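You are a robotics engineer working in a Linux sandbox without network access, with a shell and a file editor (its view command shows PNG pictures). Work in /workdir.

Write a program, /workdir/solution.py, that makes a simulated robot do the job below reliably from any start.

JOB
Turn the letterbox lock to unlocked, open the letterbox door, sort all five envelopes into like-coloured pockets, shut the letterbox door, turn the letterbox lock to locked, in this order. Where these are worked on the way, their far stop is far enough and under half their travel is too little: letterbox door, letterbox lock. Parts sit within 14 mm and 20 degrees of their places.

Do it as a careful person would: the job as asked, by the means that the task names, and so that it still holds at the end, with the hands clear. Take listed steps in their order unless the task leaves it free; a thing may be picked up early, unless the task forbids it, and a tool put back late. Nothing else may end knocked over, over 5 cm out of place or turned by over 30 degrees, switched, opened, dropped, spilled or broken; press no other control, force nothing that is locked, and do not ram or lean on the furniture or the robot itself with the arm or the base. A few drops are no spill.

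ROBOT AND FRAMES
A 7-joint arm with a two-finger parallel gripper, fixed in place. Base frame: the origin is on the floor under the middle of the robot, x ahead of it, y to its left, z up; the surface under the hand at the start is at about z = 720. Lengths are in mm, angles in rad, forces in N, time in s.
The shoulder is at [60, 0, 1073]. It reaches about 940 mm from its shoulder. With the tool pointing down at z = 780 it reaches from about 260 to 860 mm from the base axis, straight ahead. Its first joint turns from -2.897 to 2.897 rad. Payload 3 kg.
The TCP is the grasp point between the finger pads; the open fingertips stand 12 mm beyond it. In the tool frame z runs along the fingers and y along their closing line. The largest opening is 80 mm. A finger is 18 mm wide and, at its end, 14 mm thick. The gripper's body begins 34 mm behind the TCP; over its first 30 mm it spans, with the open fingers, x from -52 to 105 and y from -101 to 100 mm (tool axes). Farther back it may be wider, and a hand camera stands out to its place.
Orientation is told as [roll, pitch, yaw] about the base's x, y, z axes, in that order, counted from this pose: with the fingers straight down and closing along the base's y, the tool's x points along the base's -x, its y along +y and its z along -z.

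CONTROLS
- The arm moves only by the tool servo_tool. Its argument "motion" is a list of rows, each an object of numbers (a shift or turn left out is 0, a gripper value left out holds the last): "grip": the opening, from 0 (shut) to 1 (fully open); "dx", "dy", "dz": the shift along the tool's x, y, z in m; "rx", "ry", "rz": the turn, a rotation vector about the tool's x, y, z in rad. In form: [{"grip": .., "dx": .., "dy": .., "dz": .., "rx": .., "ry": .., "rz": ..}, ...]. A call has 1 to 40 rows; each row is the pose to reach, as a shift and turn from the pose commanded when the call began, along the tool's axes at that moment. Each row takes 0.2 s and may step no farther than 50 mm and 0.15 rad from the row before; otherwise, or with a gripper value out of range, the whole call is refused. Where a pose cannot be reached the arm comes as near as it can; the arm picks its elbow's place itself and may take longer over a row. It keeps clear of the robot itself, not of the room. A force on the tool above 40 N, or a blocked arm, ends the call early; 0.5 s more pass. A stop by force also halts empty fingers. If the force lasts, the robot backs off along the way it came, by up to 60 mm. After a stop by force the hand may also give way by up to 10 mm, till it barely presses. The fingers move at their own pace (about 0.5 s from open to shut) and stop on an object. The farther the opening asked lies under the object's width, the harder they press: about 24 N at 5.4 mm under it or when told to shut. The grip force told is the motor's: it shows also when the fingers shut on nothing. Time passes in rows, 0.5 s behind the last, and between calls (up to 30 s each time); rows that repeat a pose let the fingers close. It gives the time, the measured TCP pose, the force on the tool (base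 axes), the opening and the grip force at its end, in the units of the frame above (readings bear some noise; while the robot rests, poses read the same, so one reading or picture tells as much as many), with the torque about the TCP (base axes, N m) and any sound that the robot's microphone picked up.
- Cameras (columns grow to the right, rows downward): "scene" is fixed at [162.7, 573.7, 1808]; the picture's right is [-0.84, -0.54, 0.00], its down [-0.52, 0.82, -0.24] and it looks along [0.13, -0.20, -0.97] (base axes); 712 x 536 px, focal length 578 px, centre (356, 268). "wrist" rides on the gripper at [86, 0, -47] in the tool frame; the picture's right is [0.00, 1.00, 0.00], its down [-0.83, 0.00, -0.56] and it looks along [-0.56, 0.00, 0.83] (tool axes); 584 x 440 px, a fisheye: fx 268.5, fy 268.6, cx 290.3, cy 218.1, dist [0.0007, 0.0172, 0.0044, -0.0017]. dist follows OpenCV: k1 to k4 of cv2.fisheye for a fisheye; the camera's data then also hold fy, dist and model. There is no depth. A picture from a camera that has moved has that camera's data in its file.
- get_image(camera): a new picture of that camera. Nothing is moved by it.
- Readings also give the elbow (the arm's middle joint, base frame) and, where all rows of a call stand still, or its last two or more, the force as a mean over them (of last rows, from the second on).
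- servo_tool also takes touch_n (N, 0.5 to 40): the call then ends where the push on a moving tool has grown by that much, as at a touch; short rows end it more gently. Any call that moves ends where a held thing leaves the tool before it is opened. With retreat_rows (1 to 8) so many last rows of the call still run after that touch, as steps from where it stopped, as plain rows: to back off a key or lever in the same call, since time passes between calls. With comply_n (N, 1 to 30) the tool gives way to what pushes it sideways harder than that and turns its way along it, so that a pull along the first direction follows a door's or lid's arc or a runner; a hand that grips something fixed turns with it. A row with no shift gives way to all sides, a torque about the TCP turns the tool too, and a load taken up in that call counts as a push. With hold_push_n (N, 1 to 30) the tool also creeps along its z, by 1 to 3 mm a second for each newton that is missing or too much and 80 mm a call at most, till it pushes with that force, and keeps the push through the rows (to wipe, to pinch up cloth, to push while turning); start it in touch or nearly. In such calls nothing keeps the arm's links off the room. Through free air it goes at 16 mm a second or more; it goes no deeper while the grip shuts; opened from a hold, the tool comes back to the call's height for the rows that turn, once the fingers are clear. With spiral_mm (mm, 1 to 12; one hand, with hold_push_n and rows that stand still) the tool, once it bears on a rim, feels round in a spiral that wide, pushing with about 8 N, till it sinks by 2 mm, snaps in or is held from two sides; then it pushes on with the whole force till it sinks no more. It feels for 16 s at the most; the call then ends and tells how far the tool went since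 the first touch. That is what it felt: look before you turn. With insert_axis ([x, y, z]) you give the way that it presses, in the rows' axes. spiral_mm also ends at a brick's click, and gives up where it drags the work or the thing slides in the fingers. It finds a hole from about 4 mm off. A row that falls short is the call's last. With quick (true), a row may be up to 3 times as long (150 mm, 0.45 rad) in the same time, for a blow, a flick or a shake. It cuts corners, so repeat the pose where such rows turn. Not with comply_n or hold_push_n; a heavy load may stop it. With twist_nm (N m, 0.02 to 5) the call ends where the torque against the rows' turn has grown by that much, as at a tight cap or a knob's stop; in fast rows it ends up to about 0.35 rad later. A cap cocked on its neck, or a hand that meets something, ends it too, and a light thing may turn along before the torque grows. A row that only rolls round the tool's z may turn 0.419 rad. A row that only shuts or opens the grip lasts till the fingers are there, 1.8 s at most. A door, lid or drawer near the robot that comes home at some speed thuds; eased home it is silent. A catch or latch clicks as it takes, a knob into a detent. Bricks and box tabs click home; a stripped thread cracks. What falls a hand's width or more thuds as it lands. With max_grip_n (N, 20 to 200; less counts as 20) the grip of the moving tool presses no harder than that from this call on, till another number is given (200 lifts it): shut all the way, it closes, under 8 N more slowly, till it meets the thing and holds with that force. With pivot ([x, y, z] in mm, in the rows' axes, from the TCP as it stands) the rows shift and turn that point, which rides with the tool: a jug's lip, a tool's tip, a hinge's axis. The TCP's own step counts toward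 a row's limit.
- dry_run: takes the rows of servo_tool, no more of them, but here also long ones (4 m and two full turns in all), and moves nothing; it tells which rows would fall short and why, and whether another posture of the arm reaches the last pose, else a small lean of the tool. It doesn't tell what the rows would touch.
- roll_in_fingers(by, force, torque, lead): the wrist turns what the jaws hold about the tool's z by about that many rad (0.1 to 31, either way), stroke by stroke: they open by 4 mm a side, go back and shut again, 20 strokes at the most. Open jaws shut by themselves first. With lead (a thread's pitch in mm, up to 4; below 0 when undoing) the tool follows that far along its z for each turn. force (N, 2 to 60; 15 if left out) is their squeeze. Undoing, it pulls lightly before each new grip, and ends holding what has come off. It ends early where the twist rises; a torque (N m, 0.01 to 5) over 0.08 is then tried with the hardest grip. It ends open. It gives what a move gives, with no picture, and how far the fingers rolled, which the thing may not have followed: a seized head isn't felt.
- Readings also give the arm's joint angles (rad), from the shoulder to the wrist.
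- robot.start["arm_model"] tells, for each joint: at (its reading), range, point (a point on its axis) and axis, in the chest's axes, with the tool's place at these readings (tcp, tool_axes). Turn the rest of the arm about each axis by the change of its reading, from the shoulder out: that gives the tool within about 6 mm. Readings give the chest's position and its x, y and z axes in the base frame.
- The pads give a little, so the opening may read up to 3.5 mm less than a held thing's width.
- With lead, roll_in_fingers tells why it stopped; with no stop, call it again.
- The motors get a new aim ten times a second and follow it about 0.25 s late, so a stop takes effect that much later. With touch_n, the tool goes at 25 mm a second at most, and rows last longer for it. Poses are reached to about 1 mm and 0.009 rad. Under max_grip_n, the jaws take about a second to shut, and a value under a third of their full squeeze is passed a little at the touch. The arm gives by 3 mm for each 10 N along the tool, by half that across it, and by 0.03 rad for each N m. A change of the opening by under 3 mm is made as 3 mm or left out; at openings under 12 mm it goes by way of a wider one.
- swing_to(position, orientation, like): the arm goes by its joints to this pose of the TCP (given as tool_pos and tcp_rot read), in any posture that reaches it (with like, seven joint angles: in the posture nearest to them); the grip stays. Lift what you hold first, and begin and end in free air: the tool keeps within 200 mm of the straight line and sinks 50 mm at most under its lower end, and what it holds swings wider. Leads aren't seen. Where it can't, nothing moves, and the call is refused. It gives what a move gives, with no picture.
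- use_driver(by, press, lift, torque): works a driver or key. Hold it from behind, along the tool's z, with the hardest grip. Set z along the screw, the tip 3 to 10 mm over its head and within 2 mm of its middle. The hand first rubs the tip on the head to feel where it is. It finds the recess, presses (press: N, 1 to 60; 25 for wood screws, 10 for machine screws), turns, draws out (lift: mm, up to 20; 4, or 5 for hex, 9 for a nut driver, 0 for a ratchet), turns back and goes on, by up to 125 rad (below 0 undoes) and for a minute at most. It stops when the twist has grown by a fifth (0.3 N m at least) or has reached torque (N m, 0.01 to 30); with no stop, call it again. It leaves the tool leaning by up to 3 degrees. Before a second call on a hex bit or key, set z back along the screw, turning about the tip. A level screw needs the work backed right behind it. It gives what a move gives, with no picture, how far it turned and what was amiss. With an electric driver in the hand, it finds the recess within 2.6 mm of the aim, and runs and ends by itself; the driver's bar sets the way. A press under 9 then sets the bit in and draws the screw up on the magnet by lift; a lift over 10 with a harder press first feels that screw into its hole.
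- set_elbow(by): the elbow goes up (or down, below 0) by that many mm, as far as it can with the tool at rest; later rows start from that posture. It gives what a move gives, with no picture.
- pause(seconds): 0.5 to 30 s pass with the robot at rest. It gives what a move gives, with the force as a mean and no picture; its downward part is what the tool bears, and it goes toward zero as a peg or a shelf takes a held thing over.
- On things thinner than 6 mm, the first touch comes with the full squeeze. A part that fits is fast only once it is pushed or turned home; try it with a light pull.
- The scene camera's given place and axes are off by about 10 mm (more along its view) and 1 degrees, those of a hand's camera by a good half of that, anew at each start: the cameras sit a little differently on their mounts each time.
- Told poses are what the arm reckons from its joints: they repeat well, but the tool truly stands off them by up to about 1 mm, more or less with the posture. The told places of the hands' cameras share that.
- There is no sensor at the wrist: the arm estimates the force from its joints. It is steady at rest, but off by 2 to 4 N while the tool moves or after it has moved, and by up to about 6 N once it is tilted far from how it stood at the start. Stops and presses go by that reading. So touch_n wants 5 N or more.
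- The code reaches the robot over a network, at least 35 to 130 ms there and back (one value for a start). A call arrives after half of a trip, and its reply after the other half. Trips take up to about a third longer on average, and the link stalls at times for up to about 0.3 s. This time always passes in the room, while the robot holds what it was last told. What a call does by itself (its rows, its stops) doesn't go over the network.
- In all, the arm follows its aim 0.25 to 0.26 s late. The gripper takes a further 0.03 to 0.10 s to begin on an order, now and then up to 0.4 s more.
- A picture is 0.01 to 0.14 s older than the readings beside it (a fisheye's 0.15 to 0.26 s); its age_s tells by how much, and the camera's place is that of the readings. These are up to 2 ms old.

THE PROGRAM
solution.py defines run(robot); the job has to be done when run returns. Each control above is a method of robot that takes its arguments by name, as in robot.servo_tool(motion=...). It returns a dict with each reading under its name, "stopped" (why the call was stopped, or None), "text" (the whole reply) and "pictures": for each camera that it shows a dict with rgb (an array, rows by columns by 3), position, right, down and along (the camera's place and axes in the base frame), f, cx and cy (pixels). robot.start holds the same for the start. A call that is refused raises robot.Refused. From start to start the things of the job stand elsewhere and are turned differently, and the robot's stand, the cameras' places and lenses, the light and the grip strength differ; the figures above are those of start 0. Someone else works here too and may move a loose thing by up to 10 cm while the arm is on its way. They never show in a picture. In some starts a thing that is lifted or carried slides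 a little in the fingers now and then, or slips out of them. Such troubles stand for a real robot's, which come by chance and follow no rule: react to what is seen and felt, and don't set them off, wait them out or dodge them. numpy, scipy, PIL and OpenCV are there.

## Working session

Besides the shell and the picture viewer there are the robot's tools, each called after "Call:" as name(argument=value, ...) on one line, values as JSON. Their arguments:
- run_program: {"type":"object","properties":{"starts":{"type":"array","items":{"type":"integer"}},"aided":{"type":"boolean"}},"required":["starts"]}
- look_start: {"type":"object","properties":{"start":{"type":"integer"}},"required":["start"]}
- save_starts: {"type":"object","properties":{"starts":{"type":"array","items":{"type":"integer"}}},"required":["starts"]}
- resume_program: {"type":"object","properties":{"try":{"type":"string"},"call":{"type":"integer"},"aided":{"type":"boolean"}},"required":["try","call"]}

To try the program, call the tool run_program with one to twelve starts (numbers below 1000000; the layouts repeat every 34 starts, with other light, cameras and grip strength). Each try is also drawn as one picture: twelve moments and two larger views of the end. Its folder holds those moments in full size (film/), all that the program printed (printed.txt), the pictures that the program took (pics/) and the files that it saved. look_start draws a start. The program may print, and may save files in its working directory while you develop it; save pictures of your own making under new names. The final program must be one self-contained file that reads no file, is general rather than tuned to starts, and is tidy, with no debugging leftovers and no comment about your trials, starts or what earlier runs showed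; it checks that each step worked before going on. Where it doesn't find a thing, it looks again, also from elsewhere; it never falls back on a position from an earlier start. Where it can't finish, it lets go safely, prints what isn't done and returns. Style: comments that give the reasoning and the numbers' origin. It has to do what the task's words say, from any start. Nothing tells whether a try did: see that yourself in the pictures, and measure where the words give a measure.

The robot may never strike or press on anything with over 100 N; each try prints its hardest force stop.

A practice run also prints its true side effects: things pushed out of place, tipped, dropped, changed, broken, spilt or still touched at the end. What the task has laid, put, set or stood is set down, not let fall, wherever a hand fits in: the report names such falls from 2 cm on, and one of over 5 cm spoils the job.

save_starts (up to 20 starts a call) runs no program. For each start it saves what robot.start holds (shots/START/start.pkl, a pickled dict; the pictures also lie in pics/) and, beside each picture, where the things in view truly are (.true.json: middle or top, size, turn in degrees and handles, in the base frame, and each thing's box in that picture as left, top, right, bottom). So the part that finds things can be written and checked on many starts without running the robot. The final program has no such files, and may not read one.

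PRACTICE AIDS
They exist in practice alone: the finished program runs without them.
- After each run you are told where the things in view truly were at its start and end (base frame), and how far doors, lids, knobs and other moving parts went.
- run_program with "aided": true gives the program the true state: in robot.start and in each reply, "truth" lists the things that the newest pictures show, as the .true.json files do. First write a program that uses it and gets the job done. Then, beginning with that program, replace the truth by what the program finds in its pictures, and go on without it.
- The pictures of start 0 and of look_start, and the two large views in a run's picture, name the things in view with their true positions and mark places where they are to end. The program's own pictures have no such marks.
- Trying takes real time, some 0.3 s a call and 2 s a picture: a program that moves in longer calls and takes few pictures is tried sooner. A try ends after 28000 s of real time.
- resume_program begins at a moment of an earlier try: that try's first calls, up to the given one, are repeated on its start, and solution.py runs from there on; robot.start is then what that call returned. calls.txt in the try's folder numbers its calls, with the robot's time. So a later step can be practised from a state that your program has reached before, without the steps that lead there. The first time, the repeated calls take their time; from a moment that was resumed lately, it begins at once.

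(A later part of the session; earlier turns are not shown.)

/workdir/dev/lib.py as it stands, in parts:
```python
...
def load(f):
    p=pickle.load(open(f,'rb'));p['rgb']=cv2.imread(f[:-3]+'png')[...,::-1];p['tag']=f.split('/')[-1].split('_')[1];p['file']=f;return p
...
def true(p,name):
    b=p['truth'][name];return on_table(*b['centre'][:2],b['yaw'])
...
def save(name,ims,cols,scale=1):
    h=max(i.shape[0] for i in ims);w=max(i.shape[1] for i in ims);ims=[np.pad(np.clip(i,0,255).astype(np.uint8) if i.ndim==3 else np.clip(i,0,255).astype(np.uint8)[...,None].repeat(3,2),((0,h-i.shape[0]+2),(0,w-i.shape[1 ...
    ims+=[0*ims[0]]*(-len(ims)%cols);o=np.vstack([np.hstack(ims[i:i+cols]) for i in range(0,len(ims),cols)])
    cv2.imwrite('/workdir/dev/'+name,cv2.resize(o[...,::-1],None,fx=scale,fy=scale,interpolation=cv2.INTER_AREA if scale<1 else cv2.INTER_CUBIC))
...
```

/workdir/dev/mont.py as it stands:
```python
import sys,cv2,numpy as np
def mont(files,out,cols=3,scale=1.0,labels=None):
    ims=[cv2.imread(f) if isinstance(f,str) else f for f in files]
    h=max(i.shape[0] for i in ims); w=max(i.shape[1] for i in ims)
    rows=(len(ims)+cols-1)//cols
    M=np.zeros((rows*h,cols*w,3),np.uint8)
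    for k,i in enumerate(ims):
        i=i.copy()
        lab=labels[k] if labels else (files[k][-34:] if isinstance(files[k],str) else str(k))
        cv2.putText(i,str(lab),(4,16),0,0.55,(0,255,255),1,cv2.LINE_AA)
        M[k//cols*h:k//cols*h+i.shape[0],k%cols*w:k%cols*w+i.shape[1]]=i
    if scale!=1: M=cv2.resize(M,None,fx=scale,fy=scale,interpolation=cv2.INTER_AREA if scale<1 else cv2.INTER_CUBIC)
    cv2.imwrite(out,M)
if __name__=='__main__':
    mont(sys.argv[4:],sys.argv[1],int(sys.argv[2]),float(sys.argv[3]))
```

```bash
cd /workdir; cat dev/src/g_job.py | sed -n 1,300p
```

```text
# ------------------------------------------------------------------ the job

# Where to look from: for the whole desk azimuth and pitch, for the letterbox a pose of the hand.
DESK_VIEWS = ((50, 72), (10, 78), (30, 90), (70, 72), (-20, 78), (35, 62))
FRONT_VIEWS = (((10, -170, 245), 0, 52, 0), ((70, -165, 245), 25, 52, 0), ((20, -220, 290), 5, 52, 0))
# The calibration needs the door seen with the wrist turned every way.
DOOR_VIEWS = (((90, -150, 240), 35, 52, 0), ((20, -170, 250), -20, 45, -75), ((0, -140, 230), 0, 50, -40),
              ((-90, -150, 240), -35, 52, 0), ((0, -140, 230), 0, 50, 40), ((-20, -170, 250), 20, 45, 75),
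              ((0, -200, 270), 0, 38, 180))
# The part of the desk that the arm can work on, as a middle and a spread for fit.
WITHIN_REACH = on_table(550, 300, 0), (350, 550, 0, 0, 0, 180)
# Ratings that count as a find: above what chance gives in a search of the whole desk, or nearby.
FOUND = {BOX: 0.82, RACK: 0.8, STAND: 0.72}
SEEN = {BOX: 0.49, RACK: 0.29, STAND: 0.31}
# Ways to hold an envelope over the rack, in the order of liking: for the letter the hand's tilt
# from upright, for a card how far from the middle of its top edge it is gripped.
LETTER_TILTS = (20, 0, 35, 48)
CARD_GRIPS = [edge_grip(along, GRIP_DEPTH, 0) for along in (0, -45, 45, -85, 85)]


class Job:
    def __init__(self, robot):
        self.robot, self.arm = robot, Arm(robot)
        self.mount = np.eye(4)           # from the wrist camera's told pose to its true one
        self.at = {}                     # the frames of the letterbox, the rack and the stand
        self.door, self.key, self.key_out = 0.0, LOCKED, 0.0
        self.letter = LETTER_AT_BACK     # in the letterbox's frame
        self.untaken = list(POCKETS)     # envelopes that are still in the stand or the letterbox
        self.in_rack = []
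        self.side = None                 # the way that the envelopes are to lean in the rack
        self.held = None                 # the hand in the frame of the held envelope's top edge

    # -------------------------------------------------------------- getting about

    def obstacles(self, *worked):
        """With things to be worked on named, the hand or its fingers may come close to those."""
        def near(name, part):
            return part if name in worked else NONE

        box, rack, stand = self.at[BOX], self.at[RACK], self.at[STAND]
        # On the way the hand stays above the small things on the desk.
        out = [all_below(TABLE, FINGERS) if worked else all_below(TABLE + 50),
               block(box, (-108, -50, 0), (108, 50, BOX_TOP), near(BOX, FLANGE)),
               block(rack, (-128, -86, 0), (128, 86, 10), near(RACK, FINGERS)),
               block(stand, (-118, -58, 0), (118, 58, STAND_TOP), near(STAND, FINGERS))]
        if 'door' not in worked:    # its leaf, the hood behind its slot, and its lock
            out += [block(box @ door_frame(self.door), low, high, near(BOX, FLANGE))
                    for low, high in (((-92, -50, 14), (92, -39, 278)), ((-92, -50, 245), (92, -24, 278)),
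                                      ((47, -74, 100), (71, -20, 155)))]
        for colour, y, rim in zip(POCKETS, POCKET_Y.values(), POCKET_RIM.values()):
            out.append(block(rack, (-124, y - 10, 0), (124, y + 10, rim), near(RACK, FINGERS)))
            if colour in self.in_rack:
                # From wall to wall of its pocket, an envelope leans by 11 degrees.
                leaning = rack @ pocket_middle(colour) @ turn('x', -11 * self.side)
                top = size_of(colour)[1] - POCKET_DEPTH / 2
                out.append(block(leaning, (-115, -4, 0), (115, 4, top), near(RACK, FINGERS)))
        for colour in self.untaken:
            if colour in SLOTS:
                card = stand @ card_in_slot(colour)
                out.append(block(card, (-111, -3, -CARD[1]), (111, 3, 0), near(STAND, FINGERS)))
            else:
                letter = box @ self.letter
                out.append(block(letter, (-LETTER[1], -LETTER[0], -2), (0, 0, 2), near(BOX, FLANGE)))
        return out

    def enter(self, name, strokes, *worked, enough=3.5):
        """Goes to the start of the best of these strokes, given in a thing's frame; gives its index."""
        paths = [self.at[name] @ np.array(stroke) for stroke in strokes]
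        _, i, q = self.arm.choose(paths, self.obstacles(*worked), enough)
        if q is None:
            raise Trouble('the %s is out of reach' % name)
        self.arm.travel(q, self.obstacles())
        return i

    def move(self, name, poses, step, **options):
        return self.arm.move(self.at[name] @ np.array(poses), step, **options)

    # -------------------------------------------------------------- looking

    def look(self):
        """The arm follows 0.26 s late and a picture is up to 0.26 s old, hence the pause."""
        self.arm.reply = self.robot.pause(seconds=0.7)
        view = View(self.robot.get_image(camera='wrist')['pictures']['wrist'], self.arm.joints)
        view.pose = self.arm.error @ view.told @ self.mount
        return view

    def looks(self, name):
        if name == BOX:
            return door_front_looks() if self.door < 60 else open_box_looks()
        return rack_looks() if name == RACK else stand_looks([c for c in SLOTS if c in self.untaken])

    def survey(self):
        """Finds the three things anywhere on the desk, from above the tallest of them."""
        arm = self.arm
        arm.move([raised(arm.pose, max(0, TABLE + BOX_TOP + 140 - arm.pose[2, 3]))])
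        low = [all_below(TABLE + BOX_TOP + 18)]
        best = dict.fromkeys(FOUND, 0)
        for n, (azimuth, pitch) in enumerate(DESK_VIEWS):
            q = arm.choose([[turn('z', azimuth - 90) @ hand((0, 400, 1200), 0, pitch, 0)]], low, 0)[2]
            if q is None:
                continue
            arm.travel(q, low)
            view = self.look()
            for name in best:
                frame, rating = fit([view], self.looks(name)[0], *WITHIN_REACH, 150000)
                if rating > best[name]:
                    self.at[name], best[name] = frame, rating
            missing = [name for name in best if best[name] < FOUND[name]]
            if n and not missing:
                return
        raise Trouble('not found: the ' + ', the '.join(missing))

    def calibrate(self):
        """The camera is told to within 8 mm only, and the strokes on the letterbox need 2."""
        arm = self.arm
        arm.grip(80)
        views = []
        for pose in FRONT_VIEWS[:1] + DOOR_VIEWS:
            q = arm.choose([[self.at[BOX] @ hand(*pose)]], self.obstacles(), 0)[2]
            if q is not None:
                arm.travel(q, self.obstacles())
                views.append(self.look())
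                if len(views) == 1:
                    self.at[BOX] = fit(views, self.looks(BOX)[0], self.at[BOX], MOVED, 30000)[0]
        self.mount, arm.offsets, box, misfit = calibration(views, self.at[BOX])
        for view in views:
            view.pose = arm_error(view.joints, arm.offsets)[0] @ view.told @ self.mount
        self.at[BOX], rating = fit(views, self.looks(BOX)[1], box, (25, 0, 4, 0, 0, 0), 1000)
        if misfit > 0.5 or rating < SEEN[BOX]:
            raise Trouble('the pictures of the letterbox door disagree')

    def find_things(self):
        self.survey()
        self.calibrate()
        self.locate(RACK)
        self.locate(STAND)

    def measure(self, name, *views):
        """Corrects a thing's frame by these pictures; gives by how much its ends have moved."""
        was = self.at[name]
        by_panel = name == BOX and self.door < 60
        expected = was @ door_frame(self.door) if by_panel else was
        frame, rating = track(views, self.looks(name), expected, 3 if name == BOX else 0)
        if rating < SEEN[name]:
            raise Trouble('the %s is not seen' % name)
        if by_panel:
            # With the hinge where it was, a panel at another angle is the door's doing, not the box's.
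            angle = yaw_of(inv(frame) @ was)
            if np.linalg.norm(carry(frame, HINGE) - carry(was, HINGE)) < 8 and abs(angle - self.door) > 3:
                self.door = max(angle, 0.0)
            frame = frame @ door_frame(-self.door)
        self.at[name] = frame
        ends = grid((-110, 110), 0, 0)
        return np.linalg.norm(carry(frame, ends) - carry(was, ends), axis=1).max()

    def confirm(self, name, *views):
        """The last look before a stroke. A thing that has been moved needs a new plan."""
        if self.measure(name, *views) > 15:
            raise Trouble('the %s has been moved' % name)

    def views_of(self, name):
        """Measures a thing from one place after another, and yields the pictures that show it."""
        if name == BOX:
            places = [[door_frame(self.door * (self.door < 60)) @ hand(*pose)] for pose in FRONT_VIEWS]
        else:
            height = 380 if len(self.arm.load) else 280
            places = [[turn('z', yaw + flip) @ hand((0, -back, height), 0, pitch, 0)
                       for pitch, back in ((90, 30), (75, 80), (60, 130)) for flip in (0, 180)]
                      for yaw in (90, 0, 50)]
        if not len(self.arm.load):
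            self.arm.grip(80)    # open fingers hide least
        for poses in places:
            q = self.arm.choose([[self.at[name] @ T] for T in poses], self.obstacles(), 3.6)[2]
            if q is not None:
                self.arm.travel(q, self.obstacles())
                view = self.look()
                with suppress(Trouble):
                    self.measure(name, view)
                    yield view

    def locate(self, name):
        for view in self.views_of(name):
            return view
        raise Trouble('the %s is not seen' % name)

    # -------------------------------------------------------------- key and door

    def see_key(self):
        """From in front of the key: measures the door by its panel, and the key's angle."""
        self.arm.grip(80)
        view = self.look()
        self.confirm(BOX, view)
        home = self.at[BOX] @ door_frame(self.door) @ shift(*KEY)
        key, rating = fit([view], key_looks(), home @ turn('y', 45), (3, 2, 3, 0, 70, 0))
        # It can only be drawn at 'locked', and then hangs about 11 mm out of the lock.
        drawn, better = fit([view], key_looks(), home @ shift(0, -11, -2), (5, 3, 3, 0, 12, 0))
        if max(rating, better) < 0.6:
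            raise Trouble('the key is not seen in its place')
        normal = (inv(home) @ key)[:3, 2]
        self.key, self.key_out = np.degrees(np.arctan2(normal[0], normal[2])), 0.0
        if better > rating + 0.01:
            self.key, self.key_out = LOCKED, -(inv(home) @ drawn)[1, 3]

    def work_key(self, stroke):
        self.arm.grip(24)
        self.move(BOX, stroke[:2], 8)
        self.arm.grip(0)
        if not 3 < self.arm.opening < 9:    # the bow is 6 thick, and the pads give a little
            raise Trouble('the fingers did not get the key by its faces')
        self.move(BOX, stroke[2:-1], 5)
        self.arm.grip(24)
        self.move(BOX, stroke[-1:], 8)

    def set_lock(self, target):
        """In one stroke or, where the wrist runs out of travel, in two."""
        for _ in range(5):
            self.locate(BOX)
            if abs(self.key - target) < 6:
                return
            if self.door > 0:
                self.swing_door(0)
            ends = (target, 45) if abs(target - self.key) > 70 else (target,)
            options = [(slant, end) for end in ends for slant in SLANTS]
            strokes = [key_stroke(slant, self.key, end) for slant, end in options]
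            slant, end = options[self.enter(BOX, strokes, BOX, enough=3.3)]
            self.see_key()
            self.work_key(key_stroke(slant, self.key, end, self.key_out))
            self.see_key()
        raise Trouble('the key stays at %.0f degrees' % self.key)

    def open_door(self):
        if self.door < AJAR - 10:
            strokes = [pull_stroke(slant, self.door, self.key) for slant in SLANTS]
            slant = SLANTS[self.enter(BOX, strokes, BOX, enough=3.3)]
            self.see_key()
            self.work_key(pull_stroke(slant, self.door, self.key))
            self.door = AJAR
            self.see_key()
            if self.door < AJAR - 10:
                raise Trouble('the door did not follow the key')
        self.swing_door(DOOR_STOP)

    def see_open_door(self):
        """By its back, which tells the angle to within 4 degrees."""
        for view in self.views_of(BOX):
            square = self.at[BOX] @ door_frame(90)
            door, rating = fit([view], door_back_looks(), square, (0, 0, 0, 0, 0, 28), 300, HINGE)
            if rating > 0.55:
                angle = yaw_of(inv(door) @ self.at[BOX])
                self.door = DOOR_STOP if angle > DOOR_STOP - 5 else angle
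                return
        raise Trouble('the open door is not seen')

    def swing_door(self, target):
        """Pushes the door to one of its stops, aiming a degree past it, and sees that it is there."""
        if self.door > 60:
            self.locate(BOX)
        for _ in range(3):
            end = target + np.sign(target - self.door)
            strokes = [push_stroke(self.door, end, flip, tilt)
                       for tilt in (0, 10, 20, 30, 40) for flip in (0, 180)]
            self.arm.grip(0)
            stroke = strokes[self.enter(BOX, strokes, BOX, 'door')]
            if self.move(BOX, stroke[:2], 12, touch_n=12):
                raise Trouble('the fingers came down on something')
            self.move(BOX, stroke[2:-4], 8)
            self.move(BOX, stroke[-4:-1], 3)    # eased home
            self.move(BOX, stroke[-1:], 20)
            self.door = target
            self.see_open_door() if target else self.locate(BOX)
            if self.door == target:
                return
        raise Trouble('the door stays at %.0f degrees' % self.door)

    # -------------------------------------------------------------- taking the envelopes

    def check_hold(self, colour):
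        """The letter is so thin that the pads' give can hide it from the reading of the opening."""
        looks = line(grid((0, 10), 0, (18, 24, 30)), 12 * Y, 0.6 * COLOURS[colour])
        arm = self.arm
        if arm.opening < 0.1 and fit([self.look()], looks, arm.pose, (0, 3, 0, 6, 0, 0), 200)[1] < 0.7:
            arm.load = ()
            raise Trouble('it is not in the fingers')

    def see_card(self, colour, views):
        """Measures how a card leans in its slot."""
        card, rating = fit(views, card_looks(colour), self.at[STAND] @ card_in_slot(colour),
                           (3, 0, 0, 16, 0, 1), 1000, (0, 0, CARD_PIVOT - CARD_TOP))
        if rating < 0.39:
            raise Trouble('the %s one is not seen in its slot' % colour)
        return card

    def part_cards(self, colour, views):
        """A card that has tipped back against the one behind it leaves no gap for a finger."""
        for pair in zip(SLOTS, SLOTS[1:]):
            if colour in pair and set(pair) <= set(self.untaken):
                behind, card = (inv(self.at[STAND]) @ self.see_card(c, views) for c in pair)
                if card[1, 3] - behind[1, 3] < 25:
```

```bash
cd /workdir; cat dev/src/g_job.py | sed -n 300,570p; cat dev/src/z_debug.py
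```

```text
                if card[1, 3] - behind[1, 3] < 25:
                    self.arm.grip(0)
                    self.enter(STAND, [tipping_stroke(card)], STAND)
                    self.move(STAND, tipping_stroke(card), 6)
                    raise Trouble('the %s and the %s one lean together' % pair)

    def take_card(self, colour):
        arm = self.arm
        overview = self.locate(STAND)

        def strokes(card, held):
            return [draw_stroke(card @ turn('z', flip), held) for flip in (0, 180)]

        # By the middle of its top edge, unless the arm reaches the slot or the pocket badly so.
        best, held = 0, None
        for grip in CARD_GRIPS:
            draws = strokes(self.at[STAND] @ card_in_slot(colour), grip)
            merit = min(arm.choose(draws, self.obstacles(STAND), 3.6)[0], self.best_way_in(colour, [grip])[0])
            merit -= abs(grip[0, 3]) / 200
            if merit > best:
                best, held = merit, grip
            if merit > 2.6:
                break
        if held is None:
            raise Trouble('its slot or its pocket is out of reach')
        arm.grip(15)    # leaves 8 mm to this card and as much to the next ones
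        which = self.enter(STAND, strokes(card_in_slot(colour), held), STAND, enough=9)
        views = [overview, self.look()]
        self.confirm(STAND, *views)
        self.part_cards(colour, views)
        stroke = strokes(self.see_card(colour, views), held)[which]
        arm.move(stroke[:2], 20)
        for pose, opening in zip(stroke[2:4], (8, 0)):
            if arm.move([pose], 5, touch_n=10):
                raise Trouble('the fingers came down on something')
            arm.grip(opening)
        self.check_hold(colour)
        arm.move(stroke[4:6], 5)
        arm.move(stroke[6:], 20)
        self.check_hold(colour)
        self.untaken.remove(colour)
        self.held, arm.load = held, envelope_outline(CARD, held)

    def see_letter(self, *views):
        """Measures the letter in the box; gives whether it is tipped."""
        middle = (-LETTER[1] / 2, -LETTER[0] / 2, 0)
        fits = [fit(views, letter_looks(), self.at[BOX] @ T, spread, 6000, middle) for T, spread in (
            (LETTER_AT_BACK, (45, 5, 10, 5, 8, 4)), (LETTER_TIPPED, (12, 5, 10, 6, 8, 4)))]
        letter, rating = max(fits, key=lambda found: found[1])
        if rating < 0.5:
            raise Trouble('it is not seen standing in the letterbox')
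        self.letter = inv(self.at[BOX]) @ letter
        return letter is fits[1][0]

    def take_letter(self):
        arm = self.arm
        views = [self.locate(BOX)]
        if not self.see_letter(*views):
            parts = hook_stroke()
            self.enter(BOX, [[T for poses, _ in parts for T in poses]], BOX)
            self.confirm(BOX, views[0], self.look())
            self.letter = LETTER_TIPPED
            for poses, step in parts:
                self.move(BOX, poses, step)
            views = [self.look(), self.locate(BOX)]
            if not self.see_letter(*views):
                raise Trouble('it has fallen back')
        ends = ((80, -140, 130), (120, -135, 150), (60, -140, 60))
        strokes = [sum(pinch_stroke(self.letter, end), []) for end in ends]
        end = ends[self.enter(BOX, strokes, BOX, enough=3.3)]
        if not self.see_letter(*views, self.look()):
            raise Trouble('it has fallen back')
        way_in, way_out = pinch_stroke(self.letter, end)
        arm.grip(64)    # any wider, and the outer finger meets the door
        self.move(BOX, way_in[:2], 10)
        self.move(BOX, way_in[2:], 4)
        arm.grip(14)
        arm.grip(0)
        self.move(BOX, way_out[:5], 6)
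        self.move(BOX, way_out[5:], 15)
        self.check_hold('brown')
        self.untaken.remove('brown')
        self.held = None
        arm.load = envelope_outline(LETTER, letter_grip(62))

    def steepen_grip(self):
        """Held as it comes out of the box, the letter would bring the hand down on the rack."""
        arm = self.arm
        load, arm.load = arm.load, ()
        try:
            tilt = LETTER_TILTS[self.best_way_in('brown', [letter_grip(t) for t in LETTER_TILTS])[1] or 0]
            # The corner rests between two slots of the empty stand, which gives the wrist room.
            strokes = [turn('z', yaw) @ shift(30, 0, STAND_TOP) @ np.array(steepening_stroke(tilt))
                       for yaw in (20, 160, -20, -160, 50, 130, -50, -130)]
            _, i, q = arm.choose([self.at[STAND] @ s for s in strokes], self.obstacles('desk'), 3.6)
        finally:
            arm.load = load
        if q is None:
            raise Trouble('the stand is out of reach')
        arm.travel(q, self.obstacles())
        self.confirm(STAND, self.look())
        stroke = strokes[i]
        self.move(STAND, [stroke[0], raised(stroke[1], 25)], 15)
        self.move(STAND, stroke[1:-1], 5)
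        self.held, arm.load = letter_grip(tilt), envelope_outline(LETTER, letter_grip(tilt))
        self.move(STAND, stroke[-1:], 12)

    # -------------------------------------------------------------- into the rack

    def best_way_in(self, colour, grips):
        """The merit, the grip's index and the last arguments of pocket_stroke that suit the arm best."""
        best = (0, None, None)
        for short in (0, 16, 32):
            leans = (7, 10, 12.5) if colour in SLOTS or self.side < 0 else (-7, -10, 7, 12.5)
            ways = [(flip, self.side * lean, short) for lean in leans for flip in (0, 180)]
            for n, held in enumerate(grips):
                strokes = [self.at[RACK] @ np.array(pocket_stroke(colour, held, *way)) for way in ways]
                merit, i, _ = self.arm.choose(strokes, self.obstacles(RACK), 3.4)
                if merit - short / 40 > best[0]:
                    best = (merit - short / 40, n, ways[i])
                if merit > 3.4:
                    break
            if best[0] > 2.2:
                break
        return best

    def choose_side(self):
        """The cards all lean the same way: the one that leaves most room at the rack's two ends, and
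        for the arm when it reaches into the letterbox."""
        merits, hook = {}, self.at[BOX] @ np.array([T for poses, _ in hook_stroke() for T in poses])
        for self.side in (-1, 1):
            self.in_rack, self.untaken = list(SLOTS), ['brown']
            worst = min(self.best_way_in('brown', [letter_grip(t) for t in LETTER_TILTS])[0],
                        self.arm.choose([hook], self.obstacles(BOX), 0)[0] + 0.5)
            for colour, self.in_rack in (('red', []), ('teal', POCKETS[1:-1])):
                worst = min(worst, self.best_way_in(colour, CARD_GRIPS)[0])
            merits[self.side] = worst
            if worst > 3.2:
                break
        self.in_rack, self.untaken, self.side = [], list(POCKETS), max(merits, key=merits.get)

    def place(self, colour):
        arm = self.arm
        for measured in (False, True):
            way = self.best_way_in(colour, [self.held])[2]
            if way is None:
                raise Trouble('its pocket is out of reach')
            stroke = pocket_stroke(colour, self.held, *way)
            self.enter(RACK, [stroke], RACK)
            # The envelopes hide much of the rack from here: enough is seen to tell that it is still
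            # in its place, but a new place is measured from higher up.
            rack = self.at[RACK]
            if measured or apart(track([self.look()], self.looks(RACK), rack)[0], rack)[0] < 6:
                break
            self.locate(RACK)
        self.check_hold(colour)
        self.in_rack.append(colour)    # from here on it falls into its pocket even if it slips
        # If it catches on an end of the pocket, it has slid in the fingers: try it either way along.
        for along in (0, -7, 7, -14):
            poses = self.at[RACK] @ shift(along * np.cos(np.radians(way[0]))) @ np.array(stroke)
            arm.move(poses[1:2], 15)
            if not arm.move(poses[2:-2], 4, touch_n=10):
                arm.move(poses[-2:-1], 4, touch_n=8)    # it is past the rim: a touch now is the floor
                break
            self.lift(45)
        else:
            self.lift(45)
            self.in_rack.remove(colour)
            self.locate(RACK)
            raise Trouble('it does not go into its pocket')
        arm.load = ()
        arm.grip(10)    # no wider, or the fingers push the envelopes beside it
        arm.move([drawn_back(arm.pose, 45)], 8)
        arm.move(poses[-1:], 25)

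    def in_pocket(self, colour):
        """Seen from above, a far top corner of a sorted envelope stands out past its pocket's end."""
        length, height = size_of(colour)
        top = height - POCKET_DEPTH / 2
        # The red card may lean across the letter's pocket, so brown is told by a hue that red lacks.
        contrast = 0.6 * COLOURS[colour] if colour in SLOTS else 0.25 * YELLOW - 0.05 * RED
        for view in self.views_of(RACK):
            middle = self.at[RACK] @ pocket_middle(colour)
            for end in (-1, 1):
                corner = grid(end * (length / 2 - np.arange(3, 16, 4)), 0, (top - 2, top - 6))
                looks = line(corner, 8 * Y, contrast)
                far = end * (inv(middle) @ view.pose)[0, 3] < 30
                if far and fit([view], looks, middle, (5, 0, 0, 15, 0, 0), 400)[1] > 0.55:
                    return True
        return False

    def sort(self, colour):
        """Goes on from wherever an earlier attempt has left this envelope."""
        if self.side is None:
            self.choose_side()
        if colour in self.untaken:
            self.take_card(colour) if colour in SLOTS else self.take_letter()
        if len(self.arm.load):
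            if self.held is None:
                self.steepen_grip()
            self.place(colour)
        if colour not in self.in_rack:
            raise Trouble('it was lost on the way')
        if not self.in_pocket(colour):
            raise Trouble('it is not seen in its pocket')

    # -------------------------------------------------------------- when a step fails

    def lift(self, by):
        """Takes the held envelope up in its own plane, which is square to the tool's y."""
        normal = self.arm.pose[:3, 1]
        self.arm.move([shift(*by * (Z - normal[2] * normal)) @ self.arm.pose], 8)

    def back_off(self):
        """Gets the hand out into free air, the way its fingers point."""
        arm = self.arm
        if not len(arm.load) and arm.opening < 20:
            arm.grip(arm.opening + 12)
        for _ in range(3):
            if len(self.at) < 3 or clearance(arm.joints, self.obstacles(), arm.load)[0, 1:-2].min() > 20:
                return
            self.lift(45) if len(arm.load) else arm.move([drawn_back(arm.pose, 45)], 8)

    def put_down(self):
        """Lowers an envelope that can't be sorted till it touches, and only then lets go."""
        arm = self.arm
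        if len(arm.load):
            arm.move([raised(arm.pose, TABLE - carry(arm.pose, arm.load)[:, 2].min())], 5, touch_n=6)
            arm.load = ()
            arm.grip(20)
            arm.move([drawn_back(arm.pose, 60)], 8)

    def attempt(self, step, *arguments):
        """Gives None once the step has worked, or else what went wrong the last time."""
        for _ in range(4):
            try:
                return step(*arguments)
            except (Trouble, self.robot.Refused) as trouble:
                reason = str(trouble)
            with suppress(Trouble, self.robot.Refused):
                self.back_off()
        with suppress(Trouble, self.robot.Refused):
            self.put_down()
        return reason


def run(robot):
    job = Job(robot)
    # The pockets are filled from the low side up, so that each envelope leans over ones already in.
    # The letter is last, because it needs the empty stand to be turned on.
    steps = [('find the things', job.find_things), ('unlock the letterbox', job.set_lock, UNLOCKED),
             ('open the door', job.open_door)]
    steps += [('sort the %s envelope' % colour, job.sort, colour) for colour in POCKETS[1:] + POCKETS[:1]]
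    steps += [('shut the door', job.swing_door, 0), ('lock the letterbox', job.set_lock, LOCKED)]
    for n, (what, step, *arguments) in enumerate(steps):
        reason = job.attempt(step, *arguments)
        if reason:
            print('Not done: %s (%s).' % (what, reason))
            # One envelope gone astray holds up nothing else, unless it is still in the door's way.
            if step != job.sort or arguments == ['brown'] and 'brown' in job.untaken:
                print('Not begun: %s.' % (', '.join(later[0] for later in steps[n + 1:]) or 'nothing'))
                return


# ---------------- debug wrapper (practice only)
import pickle,sys,time,traceback
TRUTH={};N=[0];J=[None]
np.set_printoptions(precision=1,suppress=True,linewidth=200)
def log(*a): print(*a,file=open('log.txt','a'))
def _upd(r):
    tr=r.get('truth')
    if tr:
        for t in (tr['things'] if isinstance(tr,dict) else tr): TRUTH[t['name']]=t
def caller(k=2):
    return '.'.join(f.name for f in traceback.extract_stack() if f.name not in('caller','attempt','run','w','_look','<module>','<lambda>','_run','sort','find_things') and 'solution' in f.filename)
def state():
    t=TRUTH;b=t.get('letterbox',{})
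    return f"t{J[0].arm.reply['time_s']:.0f} op{J[0].arm.opening} box{b.get('centre')} {b.get('yaw')} {b.get('tilt')} door {t.get('letterbox door',{}).get('now')} lock {t.get('letterbox lock',{}).get('now')}"
class Spy:
    def __init__(s,r): s.r=r;s.start=r.start;s.Refused=r.Refused;_upd(r.start)
    def __getattr__(s,n):
        def f(**k):
            try: r=getattr(s.r,n)(**k)
            except s.r.Refused as e: log('REFUSED',n,str(e)[:150]);raise
            _upd(r)
            if r.get('stopped'): log('STOP',caller(),r['stopped'][:100],r.get('wrist_force'),r.get('tool_pos'))
            if r.get('sound'): log('SOUND',caller(),r['sound'])
            if n=='get_image': s.pic=dict(r['pictures'][k['camera']])
            return r
        return f
_lk=Job.look
def _look(s):
    v=_lk(s);p=s.robot.pic;tag=caller().replace('.','-').replace('_','');im=p.pop('rgb');n=f'v{N[0]:02d}_{tag}_wrist';N[0]+=1
    p.update(T=s.arm.told,q=s.arm.joints,opening=s.arm.opening,truth=dict(TRUTH),pose=v.pose,at=dict(s.at),hand=s.arm.pose,door=s.door,untaken=list(s.untaken),side=s.side)
    cv2.imwrite(n+'.png',im[...,::-1]);pickle.dump(p,open(n+'.pkl','wb'));log('look',n[:-6],state());return v
Job.look=_look
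LAST=[0]
_fit=fit
def fit(*a,**k):
    r=_fit(*a,**k);LAST[0]=r[1]
    if sys._getframe(1).f_code.co_name not in('track','<genexpr>','<listcomp>'): log('  fit',sys._getframe(1).f_code.co_name,round(r[1],2))
    return r
_track=track
def track(*a,**k):
    r=_track(*a,**k);LAST[0]=r[1]
    if sys._getframe(1).f_code.co_name=='place': log('  placetrack',round(r[1],2),np.round(apart(r[0],a[2]),1))
    return r
def terr(s,name):
    b=TRUTH.get({BOX:'letterbox',RACK:'sorting rack',STAND:'letter stand'}[name])
    if not b or name not in s.at: return ''
    D=inv(on_table(*b['centre'][:2],b['yaw']))@s.at[name];return f'err{D[:3,3]} {yaw_of(D):.1f}'
def lerr(s):
    e=TRUTH.get('brown envelope')
    if not e: return ''
    return f"corner{s.letter[:3,3]} err{(inv(s.at[BOX]@s.letter@shift(-60,-115))@[*e['centre'],1])[:3]} tilt {e['tilt']} lean {np.degrees(np.arcsin(-s.letter[2,2])):.1f} slew {np.degrees(np.arctan2(-s.letter[0,2],-s.letter[1,2])):.1f}"
def wrap(name,after):
    f=getattr(Job,name)
    def w(s,*a,**k):
        try: r=f(s,*a,**k)
        except Trouble as e:
            if not getattr(e,'said',0): e.said=1;log('TROUBLE',caller(),name,e,round(LAST[0],2))
            raise
        if after: log('  '+name,after(s,r,*a))
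        return r
    setattr(Job,name,w)
wrap('measure',lambda s,r,n,*a:f'{n} q{LAST[0]:.2f} moved {r:.1f} {terr(s,n)} door {s.door:.1f}')
wrap('survey',lambda s,r:[terr(s,n) for n in s.at])
wrap('calibrate',lambda s,r:f'{terr(s,BOX)} mount{s.mount[:3,3]} offs{np.degrees(s.arm.offsets)*10}')
wrap('see_key',lambda s,r:f'out {s.key_out:.1f} key {s.key:.1f}')
wrap('see_letter',lambda s,r,*a:f'{r} {lerr(s)}')
wrap('work_key',lambda s,r,*a:state());wrap('swing_door',lambda s,r,*a:state());wrap('choose_side',lambda s,r:s.side)
wrap('enter',lambda s,r,*a:f'{caller()} {r}')
for n in 'set_lock open_door take_card take_letter steepen_grip place sort part_cards locate confirm check_hold back_off put_down'.split(): wrap(n,None)
_bw=Job.best_way_in
def bw(s,*a):
    r=_bw(s,*a)
    if sys._getframe(1).f_code.co_name not in('take_card','choose_side'): log('  way',a[0],round(r[0],1),r[1:])
    return r
Job.best_way_in=bw
_in=Job.__init__
def init(s,robot): J[0]=s;_in(s,robot)
Job.__init__=init
_run=run
def run(robot):
    t=time.process_time();_run(Spy(robot));log('END',state(),'cpu',round(time.process_time()-t))
```

```bash
cd /workdir; cat dev/mkres.py dev/xb.sh dev/build.sh dev/lib.py; ls runs | tail -30
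```

```text
"""mkres.py RUN N 'code' : experiment that restores the Job from a logged view"""
exec(open('lib.py').read())
p=load(glob.glob(f'/workdir/runs/{sys.argv[1]}/v{int(sys.argv[2]):02d}_*.pkl')[0])
import re
v=View(p,p['q']);err=p['hand']@inv(p['T'])
L=open(f'/workdir/runs/{sys.argv[1]}/log.txt').read();offs=np.radians(np.array(re.findall(r'offs\[(.*?)\]',L)[-1].split(),float)/10)
mount=inv(arm_error(p['q'],offs)[0]@v.told)@p['pose']
open('xa.py','w').write(f'''
def run(robot):
    j=Job(Spy(robot));j.mount=np.array({mount.tolist()});j.arm.offsets=np.array({offs.tolist()})
    j.at={{k:np.array(v) for k,v in { {k:v.tolist() for k,v in p['at'].items()} }.items()}}
    j.door={p['door']};j.key=90;j.untaken={p['untaken']};j.in_rack=[c for c in POCKETS if c not in j.untaken];j.side={p['side']}
'''+''.join('    '+l+'\n' for l in sys.argv[3].split('\n')))
#!/bin/bash
cd /workdir/dev; ./build.sh debug; cat xh.py $1 >> ../solution.py
#!/bin/bash
# build.sh [debug]
cd /workdir/dev/src; cat a_base.py b_plan.py c_arm.py d_things.py e1_view.py e2_looks.py f_strokes.py g_job.py ${1:+z_debug.py} > /workdir/solution.py
python -m py_compile /workdir/solution.py
import sys,glob,pickle,time,os
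for f in 'a_base b_plan c_arm d_things e1_view e2_looks f_strokes g_job'.split(): exec(open(f'/workdir/dev/src/{f}.py').read())
from mont import mont
np.set_printoptions(precision=1,suppress=True,linewidth=200)
def load(f):
    p=pickle.load(open(f,'rb'));p['rgb']=cv2.imread(f[:-3]+'png')[...,::-1];p['tag']=f.split('/')[-1].split('_')[1];p['file']=f;return p
def pics(run,tag='*',cam='wrist'): return [load(f) for f in sorted(glob.glob(f'/workdir/runs/{run}/v*_{tag}_{cam}.pkl'))]
def true(p,name):
    b=p['truth'][name];return on_table(*b['centre'][:2],b['yaw'])
RUNS=sorted({f.split('/')[3] for f in glob.glob('/workdir/runs/0*/v0[89]_door6_wrist.pkl')})
def save(name,ims,cols,scale=1):
    h=max(i.shape[0] for i in ims);w=max(i.shape[1] for i in ims);ims=[np.pad(np.clip(i,0,255).astype(np.uint8) if i.ndim==3 else np.clip(i,0,255).astype(np.uint8)[...,None].repeat(3,2),((0,h-i.shape[0]+2),(0,w-i.shape[1]+2),(0,0))) for i in ims]
    ims+=[0*ims[0]]*(-len(ims)%cols);o=np.vstack([np.hstack(ims[i:i+cols]) for i in range(0,len(ims),cols)])
    cv2.imwrite('/workdir/dev/'+name,cv2.resize(o[...,::-1],None,fx=scale,fy=scale,interpolation=cv2.INTER_AREA if scale<1 else cv2.INTER_CUBIC))
def ticks(im,xs,ys,step=10,gain=1):
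    im=np.clip(im*gain,0,255).astype(np.uint8).copy();o=im.copy()
    for vals,ax in((xs,0),(ys,1)):
        for u in range(int(np.ceil(min(vals)/step))*step,int(max(vals))+1,step):
            c=int(round((u-vals[0])/(vals[1]-vals[0])));cv2.line(o,*(((c,0),(c,9999)) if ax==0 else((0,c),(9999,c))),(255,255,0) if u%(5*step)==0 else(0,255,255),1)
            if u%(2*step)==0:
                for I in(im,o): cv2.putText(I,str(u),(c-8,im.shape[0]-3) if ax==0 else(0,c+4),0,.35,(255,0,0),1)
    return cv2.addWeighted(im,.78,o,.22,0)
CAL=pickle.load(open('/workdir/dev/cal.pkl','rb')) if os.path.exists('/workdir/dev/cal.pkl') else {}
def view(p,cal=True):
    v=View(p,p['q']);v.p=p
    if 'pose' in p: v.pose=p['pose'];return v
    if cal: m,o=CAL[p['file'].split('/')[3]];v.pose=arm_error(p['q'],o)[0]@v.told@m
    return v
def px(v,T,pts): return v.project(carry(inv(v.pose)@T,pts))
048_start108
049_start108
050_start112
050_start113
050_start114
050_start115
050_start116
050_start117
050_start118
050_start119
050_start120
050_start121
050_start122
050_start123
051_start120
052_start124
052_start125
052_start126
052_start127
052_start128
052_start129
052_start130
052_start131
052_start132
052_start133
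052_start142
052_start154
053_start125
054_start142
055_start142
```

```bash
cd /workdir; sed -n 295,325p runs/050_start120/calls.txt | cut -c1-220; ls runs/050_start120 runs/051_start120; cat dev/xh.py; cat dev/rep.py; cat dev/off.py; head -c 1500 dev/layouts.py
```

```text
295 480.6 s servo_tool
296 482.9 s servo_tool
297 484.4 s servo_tool
298 486.2 s servo_tool
299 490.9 s servo_tool
300 493.5 s servo_tool
301 497.8 s swing_to
302 499.2 s swing_to
303 500.4 s swing_to
304 501.9 s swing_to
305 503.6 s swing_to
306 505.2 s swing_to
307 506.3 s swing_to
308 507.6 s pause
309 507.6 s get_image
310 510.2 s servo_tool
311 514.7 s servo_tool
312 517.5 s servo_tool
313 520.5 s swing_to
314 522.8 s swing_to
315 524.0 s swing_to
316 525.5 s servo_tool
317 527.3 s servo_tool
318 528.8 s swing_to
319 530.3 s swing_to
320 531.5 s pause
321 531.6 s get_image
322 534.5 s servo_tool
323 536.1 s swing_to
324 537.3 s swing_to
325 538.8 s swing_to
runs/050_start120:
calls.txt
film
film.png
pics
printed.txt
solution.py

runs/051_start120:
calls.txt
film
film.png
pics
printed.txt
solution.py
# ---- experiment harness (appended after z_debug)
def setup(robot,door=0,untaken=(),in_rack=('red','purple','brown')):
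    r=Spy(robot);j=Job(r);r.get_image(camera='scene')
    for n,k in((BOX,'letterbox'),(RACK,'sorting rack'),(STAND,'letter stand')):
        if k in TRUTH: j.at[n]=on_table(*TRUTH[k]['centre'][:2],TRUTH[k]['yaw'])
    j.door=door;j.untaken=list(untaken);j.in_rack=list(in_rack);j.side=-1
    return j
NP=[0]
def snap(j,tag,*names):
    p=j.robot.get_image(camera='wrist')['pictures']['wrist'];cv2.imwrite(f'x{NP[0]:02d}.png',p['rgb'][...,::-1]);NP[0]+=1
    print(tag,[(TRUTH[n]['centre'],TRUTH[n].get('yaw'),TRUTH[n].get('tilt')) for n in names],'op',j.arm.opening,'F',j.arm.reply.get('wrist_force'))
def goto(j,path,*worked):
    m,i,q=j.arm.choose(path,j.obstacles(*worked),9);print('merit',round(m,1),i);j.arm.travel(q,j.obstacles());return path[i]
def rows(j,poses,grips=None,**o):
    arm=j.arm;R=[]
    for i,T in enumerate(poses):
        D=inv(arm.ordered)@T;r=dict(zip(('dx','dy','dz','rx','ry','rz'),map(float,[*D[:3,3]/1000,*Rotation.from_matrix(D[:3,:3]).as_rotvec()])))
        if grips is not None: r['grip']=float(grips[i])/80
        R.append(r)
    arm.reply=j.robot.servo_tool(motion=R,**o)
    if arm.reply['stopped']: print('STOP',arm.reply['stopped'][:70]);arm.ordered=arm.told
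    else: arm.ordered=poses[-1]
def pad(y,z,tilt,op): return shift(0,y,z)@turn('x',tilt+180)@shift(0,-op/2,-12)
def cardf(j,E,flip=0):
    j.robot.get_image(camera='wrist');return on_table(*TRUTH[E]['centre'][:2],TRUTH[E]['yaw']+flip)@shift(y=55)
def st(j,tag,F,E):
    j.arm.reply=j.robot.pause(seconds=.5)
    p=j.robot.get_image(camera='wrist')['pictures']['wrist'];cv2.imwrite(f'x{NP[0]:02d}.png',p['rgb'][...,::-1]);NP[0]+=1
    t=TRUTH[E];print(tag,(inv(F)@[*t['centre'],1])[:3].round(),t['tilt'],t['yaw'],'op',j.arm.opening,'F',j.arm.reply['wrist_force'],'dz %.1f'%(j.arm.told[2,3]-j.arm.ordered[2,3]))
def home(j,door=112):
    j.at.update({BOX:on_table(404,589,-35),RACK:on_table(594,335,137),STAND:on_table(544,95,-54)})
"""compact report of run folders"""
import sys,glob,re,numpy as np
for d in sorted(sum((glob.glob(f'/workdir/runs/{a}*') for a in sys.argv[1:]),[])):
    try: L=open(d+'/log.txt').read().split('\n')
    except OSError: print(d,'no log');continue
    def nums(l): return [float(x) for x in re.findall(r'-?\d+\.?\d*',l)]
    o=d.split('/')[-1]
    for n in('letterbox','rack','stand'):
        M=[nums(l) for l in L if l.startswith('  measure '+n)];E=np.array([m[2:6] for m in M if len(m)==7])
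        if M: o+=f' |{n[:3]} q{min(m[0] for m in M):.2f} mv{max(m[1] for m in M[1:] or M):.0f}'+(f' e{np.abs(E).max(0).round(1).tolist()}'.replace(' ','').replace('e',' e') if len(E) else '')
    for k in('see_key','see_card','in_pocket','see_open_door'):
        q=[nums(l)[0] for l in L if l.startswith('  fit '+k)][::1+(k=='see_key')]
        if q: o+=f' {k[-4:]}{min(q):.2f}'
    o+=' keys '+' '.join(l.split()[-1] for l in L if l.startswith('  see_key'))
    print(o)
    print('    ',*[re.sub(r'\s+',' ',l.strip())[:130] for l in L if l.startswith(('  calibrate','END'))],*[re.sub(r'\s+',' ',l[17:]) for l in L if l.startswith('  see_letter True')][-1:],sep=' | ')
    for l in [l.replace('the force on the tool changed by as much as was asked; the commanded pose now lie','touch').replace('; the commanded pose is now the measured one','') for l in L]:
        if l.startswith(('TROUBLE','STOP','REFUSED','SOUND')): print('    ',l[:170])
exec(open('/workdir/dev/lib.py').read())
import layouts,sys
from multiprocessing import Pool
class R:
    start={'joint angles':[1.335,0.012,0.014,2.231,0.0,0.899,1.351],'tool_pos':[175.3,513.5,1006.3],'tcp_rot':[0,0,0],'opening':80}
def job(s):
    l=layouts.poses(s);j=Job(R);j.at={n:on_table(*l[k][:2],np.degrees(l[k][2])) for n,k in((BOX,'box'),(RACK,'rack'),(STAND,'stand'))};j.door=112;return j
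import json,os,numpy as np
def load(s):
    T={}
    for c in('wrist','scene'):
        for t in json.load(open(f'/workdir/shots/{s}/pics/000_{c}.true.json'))['things']: T[t['name']]=t
    return T
def poses(s):
    T=load(s);o={}
    if 'letterbox' in T: o['box']=(*T['letterbox']['centre'][:2],np.radians(T['letterbox']['yaw']))
    else:
        d=T['letterbox door'];pv=np.array(d['pivot'][:2]);h=np.array(d['handles'][0][:2])
        a=np.arctan2(*(h-pv)[::-1])-np.arctan2(-62.6+44.7,145)
        R=np.array([[np.cos(a),-np.sin(a)],[np.sin(a),np.cos(a)]])
        o['box']=(*(pv-R@[-86,-44.7]),a)
    o['rack']=(*T['sorting rack']['centre'][:2],np.radians(T['sorting rack']['yaw']))
    E=np.array([T[c+' envelope']['centre'][:2] for c in('purple','teal','red','orange')]);a=np.radians(T['red envelope']['yaw'])
    o['env']=E
    o['stand']=(*(E.mean(0)-4*np.array([-np.sin(a),np.cos(a)])),a)
    return o
if __name__=='__main__':
    import cv2
    from mont import mont
    ims=[]
    for s in range(34):
        o=poses(s);im=np.full((400,330,3),255,np.uint8)
        P=lambda p:(int(30+p[0]/3),int(290-p[1]/3))
        def rect(c,sx,sy,col,off=(0,0)):
            R=np.array([[np.cos(c[2]),-np.sin(c[2])],[np.sin(c[2]),np.cos(c[2])]])
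            cv2.polylines(im,[np.array([P(c[:2]+R@(np.array([i*sx/2,j*sy/2])+off)) for i,j in((1,1),(1,-1),(-1,-1),(-1,1))])],1,col,1,cv2.LINE_AA)
        rect(o['box'],215,100,(0,0,0));rect(o['rack'],256,172,(200,0,0));rect(o['stand'],236,116,(0,0,200));
```

```bash
cd /workdir/dev; python - <<'E'
exec(open('lib.py').read())
ims=[cv2.imread(f'/workdir/shots/{s}/pics/000_scene.png')[...,::-1] for s in (18,3,32,9)]
save('m1.png',ims,2,1)
import json
for t in json.load(open('/workdir/shots/18/pics/000_scene.true.json'))['things']: print({k:t[k] for k in t if k in('name','centre','size','yaw')})
E
```

```text
{'name': 'letterbox door', 'centre': [372.0, 567.0, 858.0]}
{'name': 'sorting rack', 'centre': [655.0, 501.0, 776.0], 'size': [256.0, 172.0, 112.0], 'yaw': -127.0}
{'name': 'red envelope', 'centre': [429.0, 321.0, 781.0], 'size': [220.0, 110.0, 2.0], 'yaw': -54.0}
{'name': 'purple envelope', 'centre': [376.0, 284.0, 781.0], 'size': [220.0, 110.0, 2.0], 'yaw': -54.0}
{'name': 'orange envelope', 'centre': [455.0, 340.0, 781.0], 'size': [220.0, 110.0, 2.0], 'yaw': -54.0}
{'name': 'teal envelope', 'centre': [402.0, 303.0, 781.0], 'size': [220.0, 110.0, 2.0], 'yaw': -54.0}
{'name': 'black key', 'centre': [425.0, 540.0, 863.0], 'size': [40.0, 23.0, 6.0], 'yaw': 72.0}
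{'name': 'letterbox', 'centre': [386.0, 609.0, 866.0], 'size': [215.0, 100.0, 292.0], 'yaw': -18.0}
{'name': 'letter stand', 'centre': [413.0, 310.0, 738.0], 'size': [236.0, 116.0, 36.0], 'yaw': -54.0}
```

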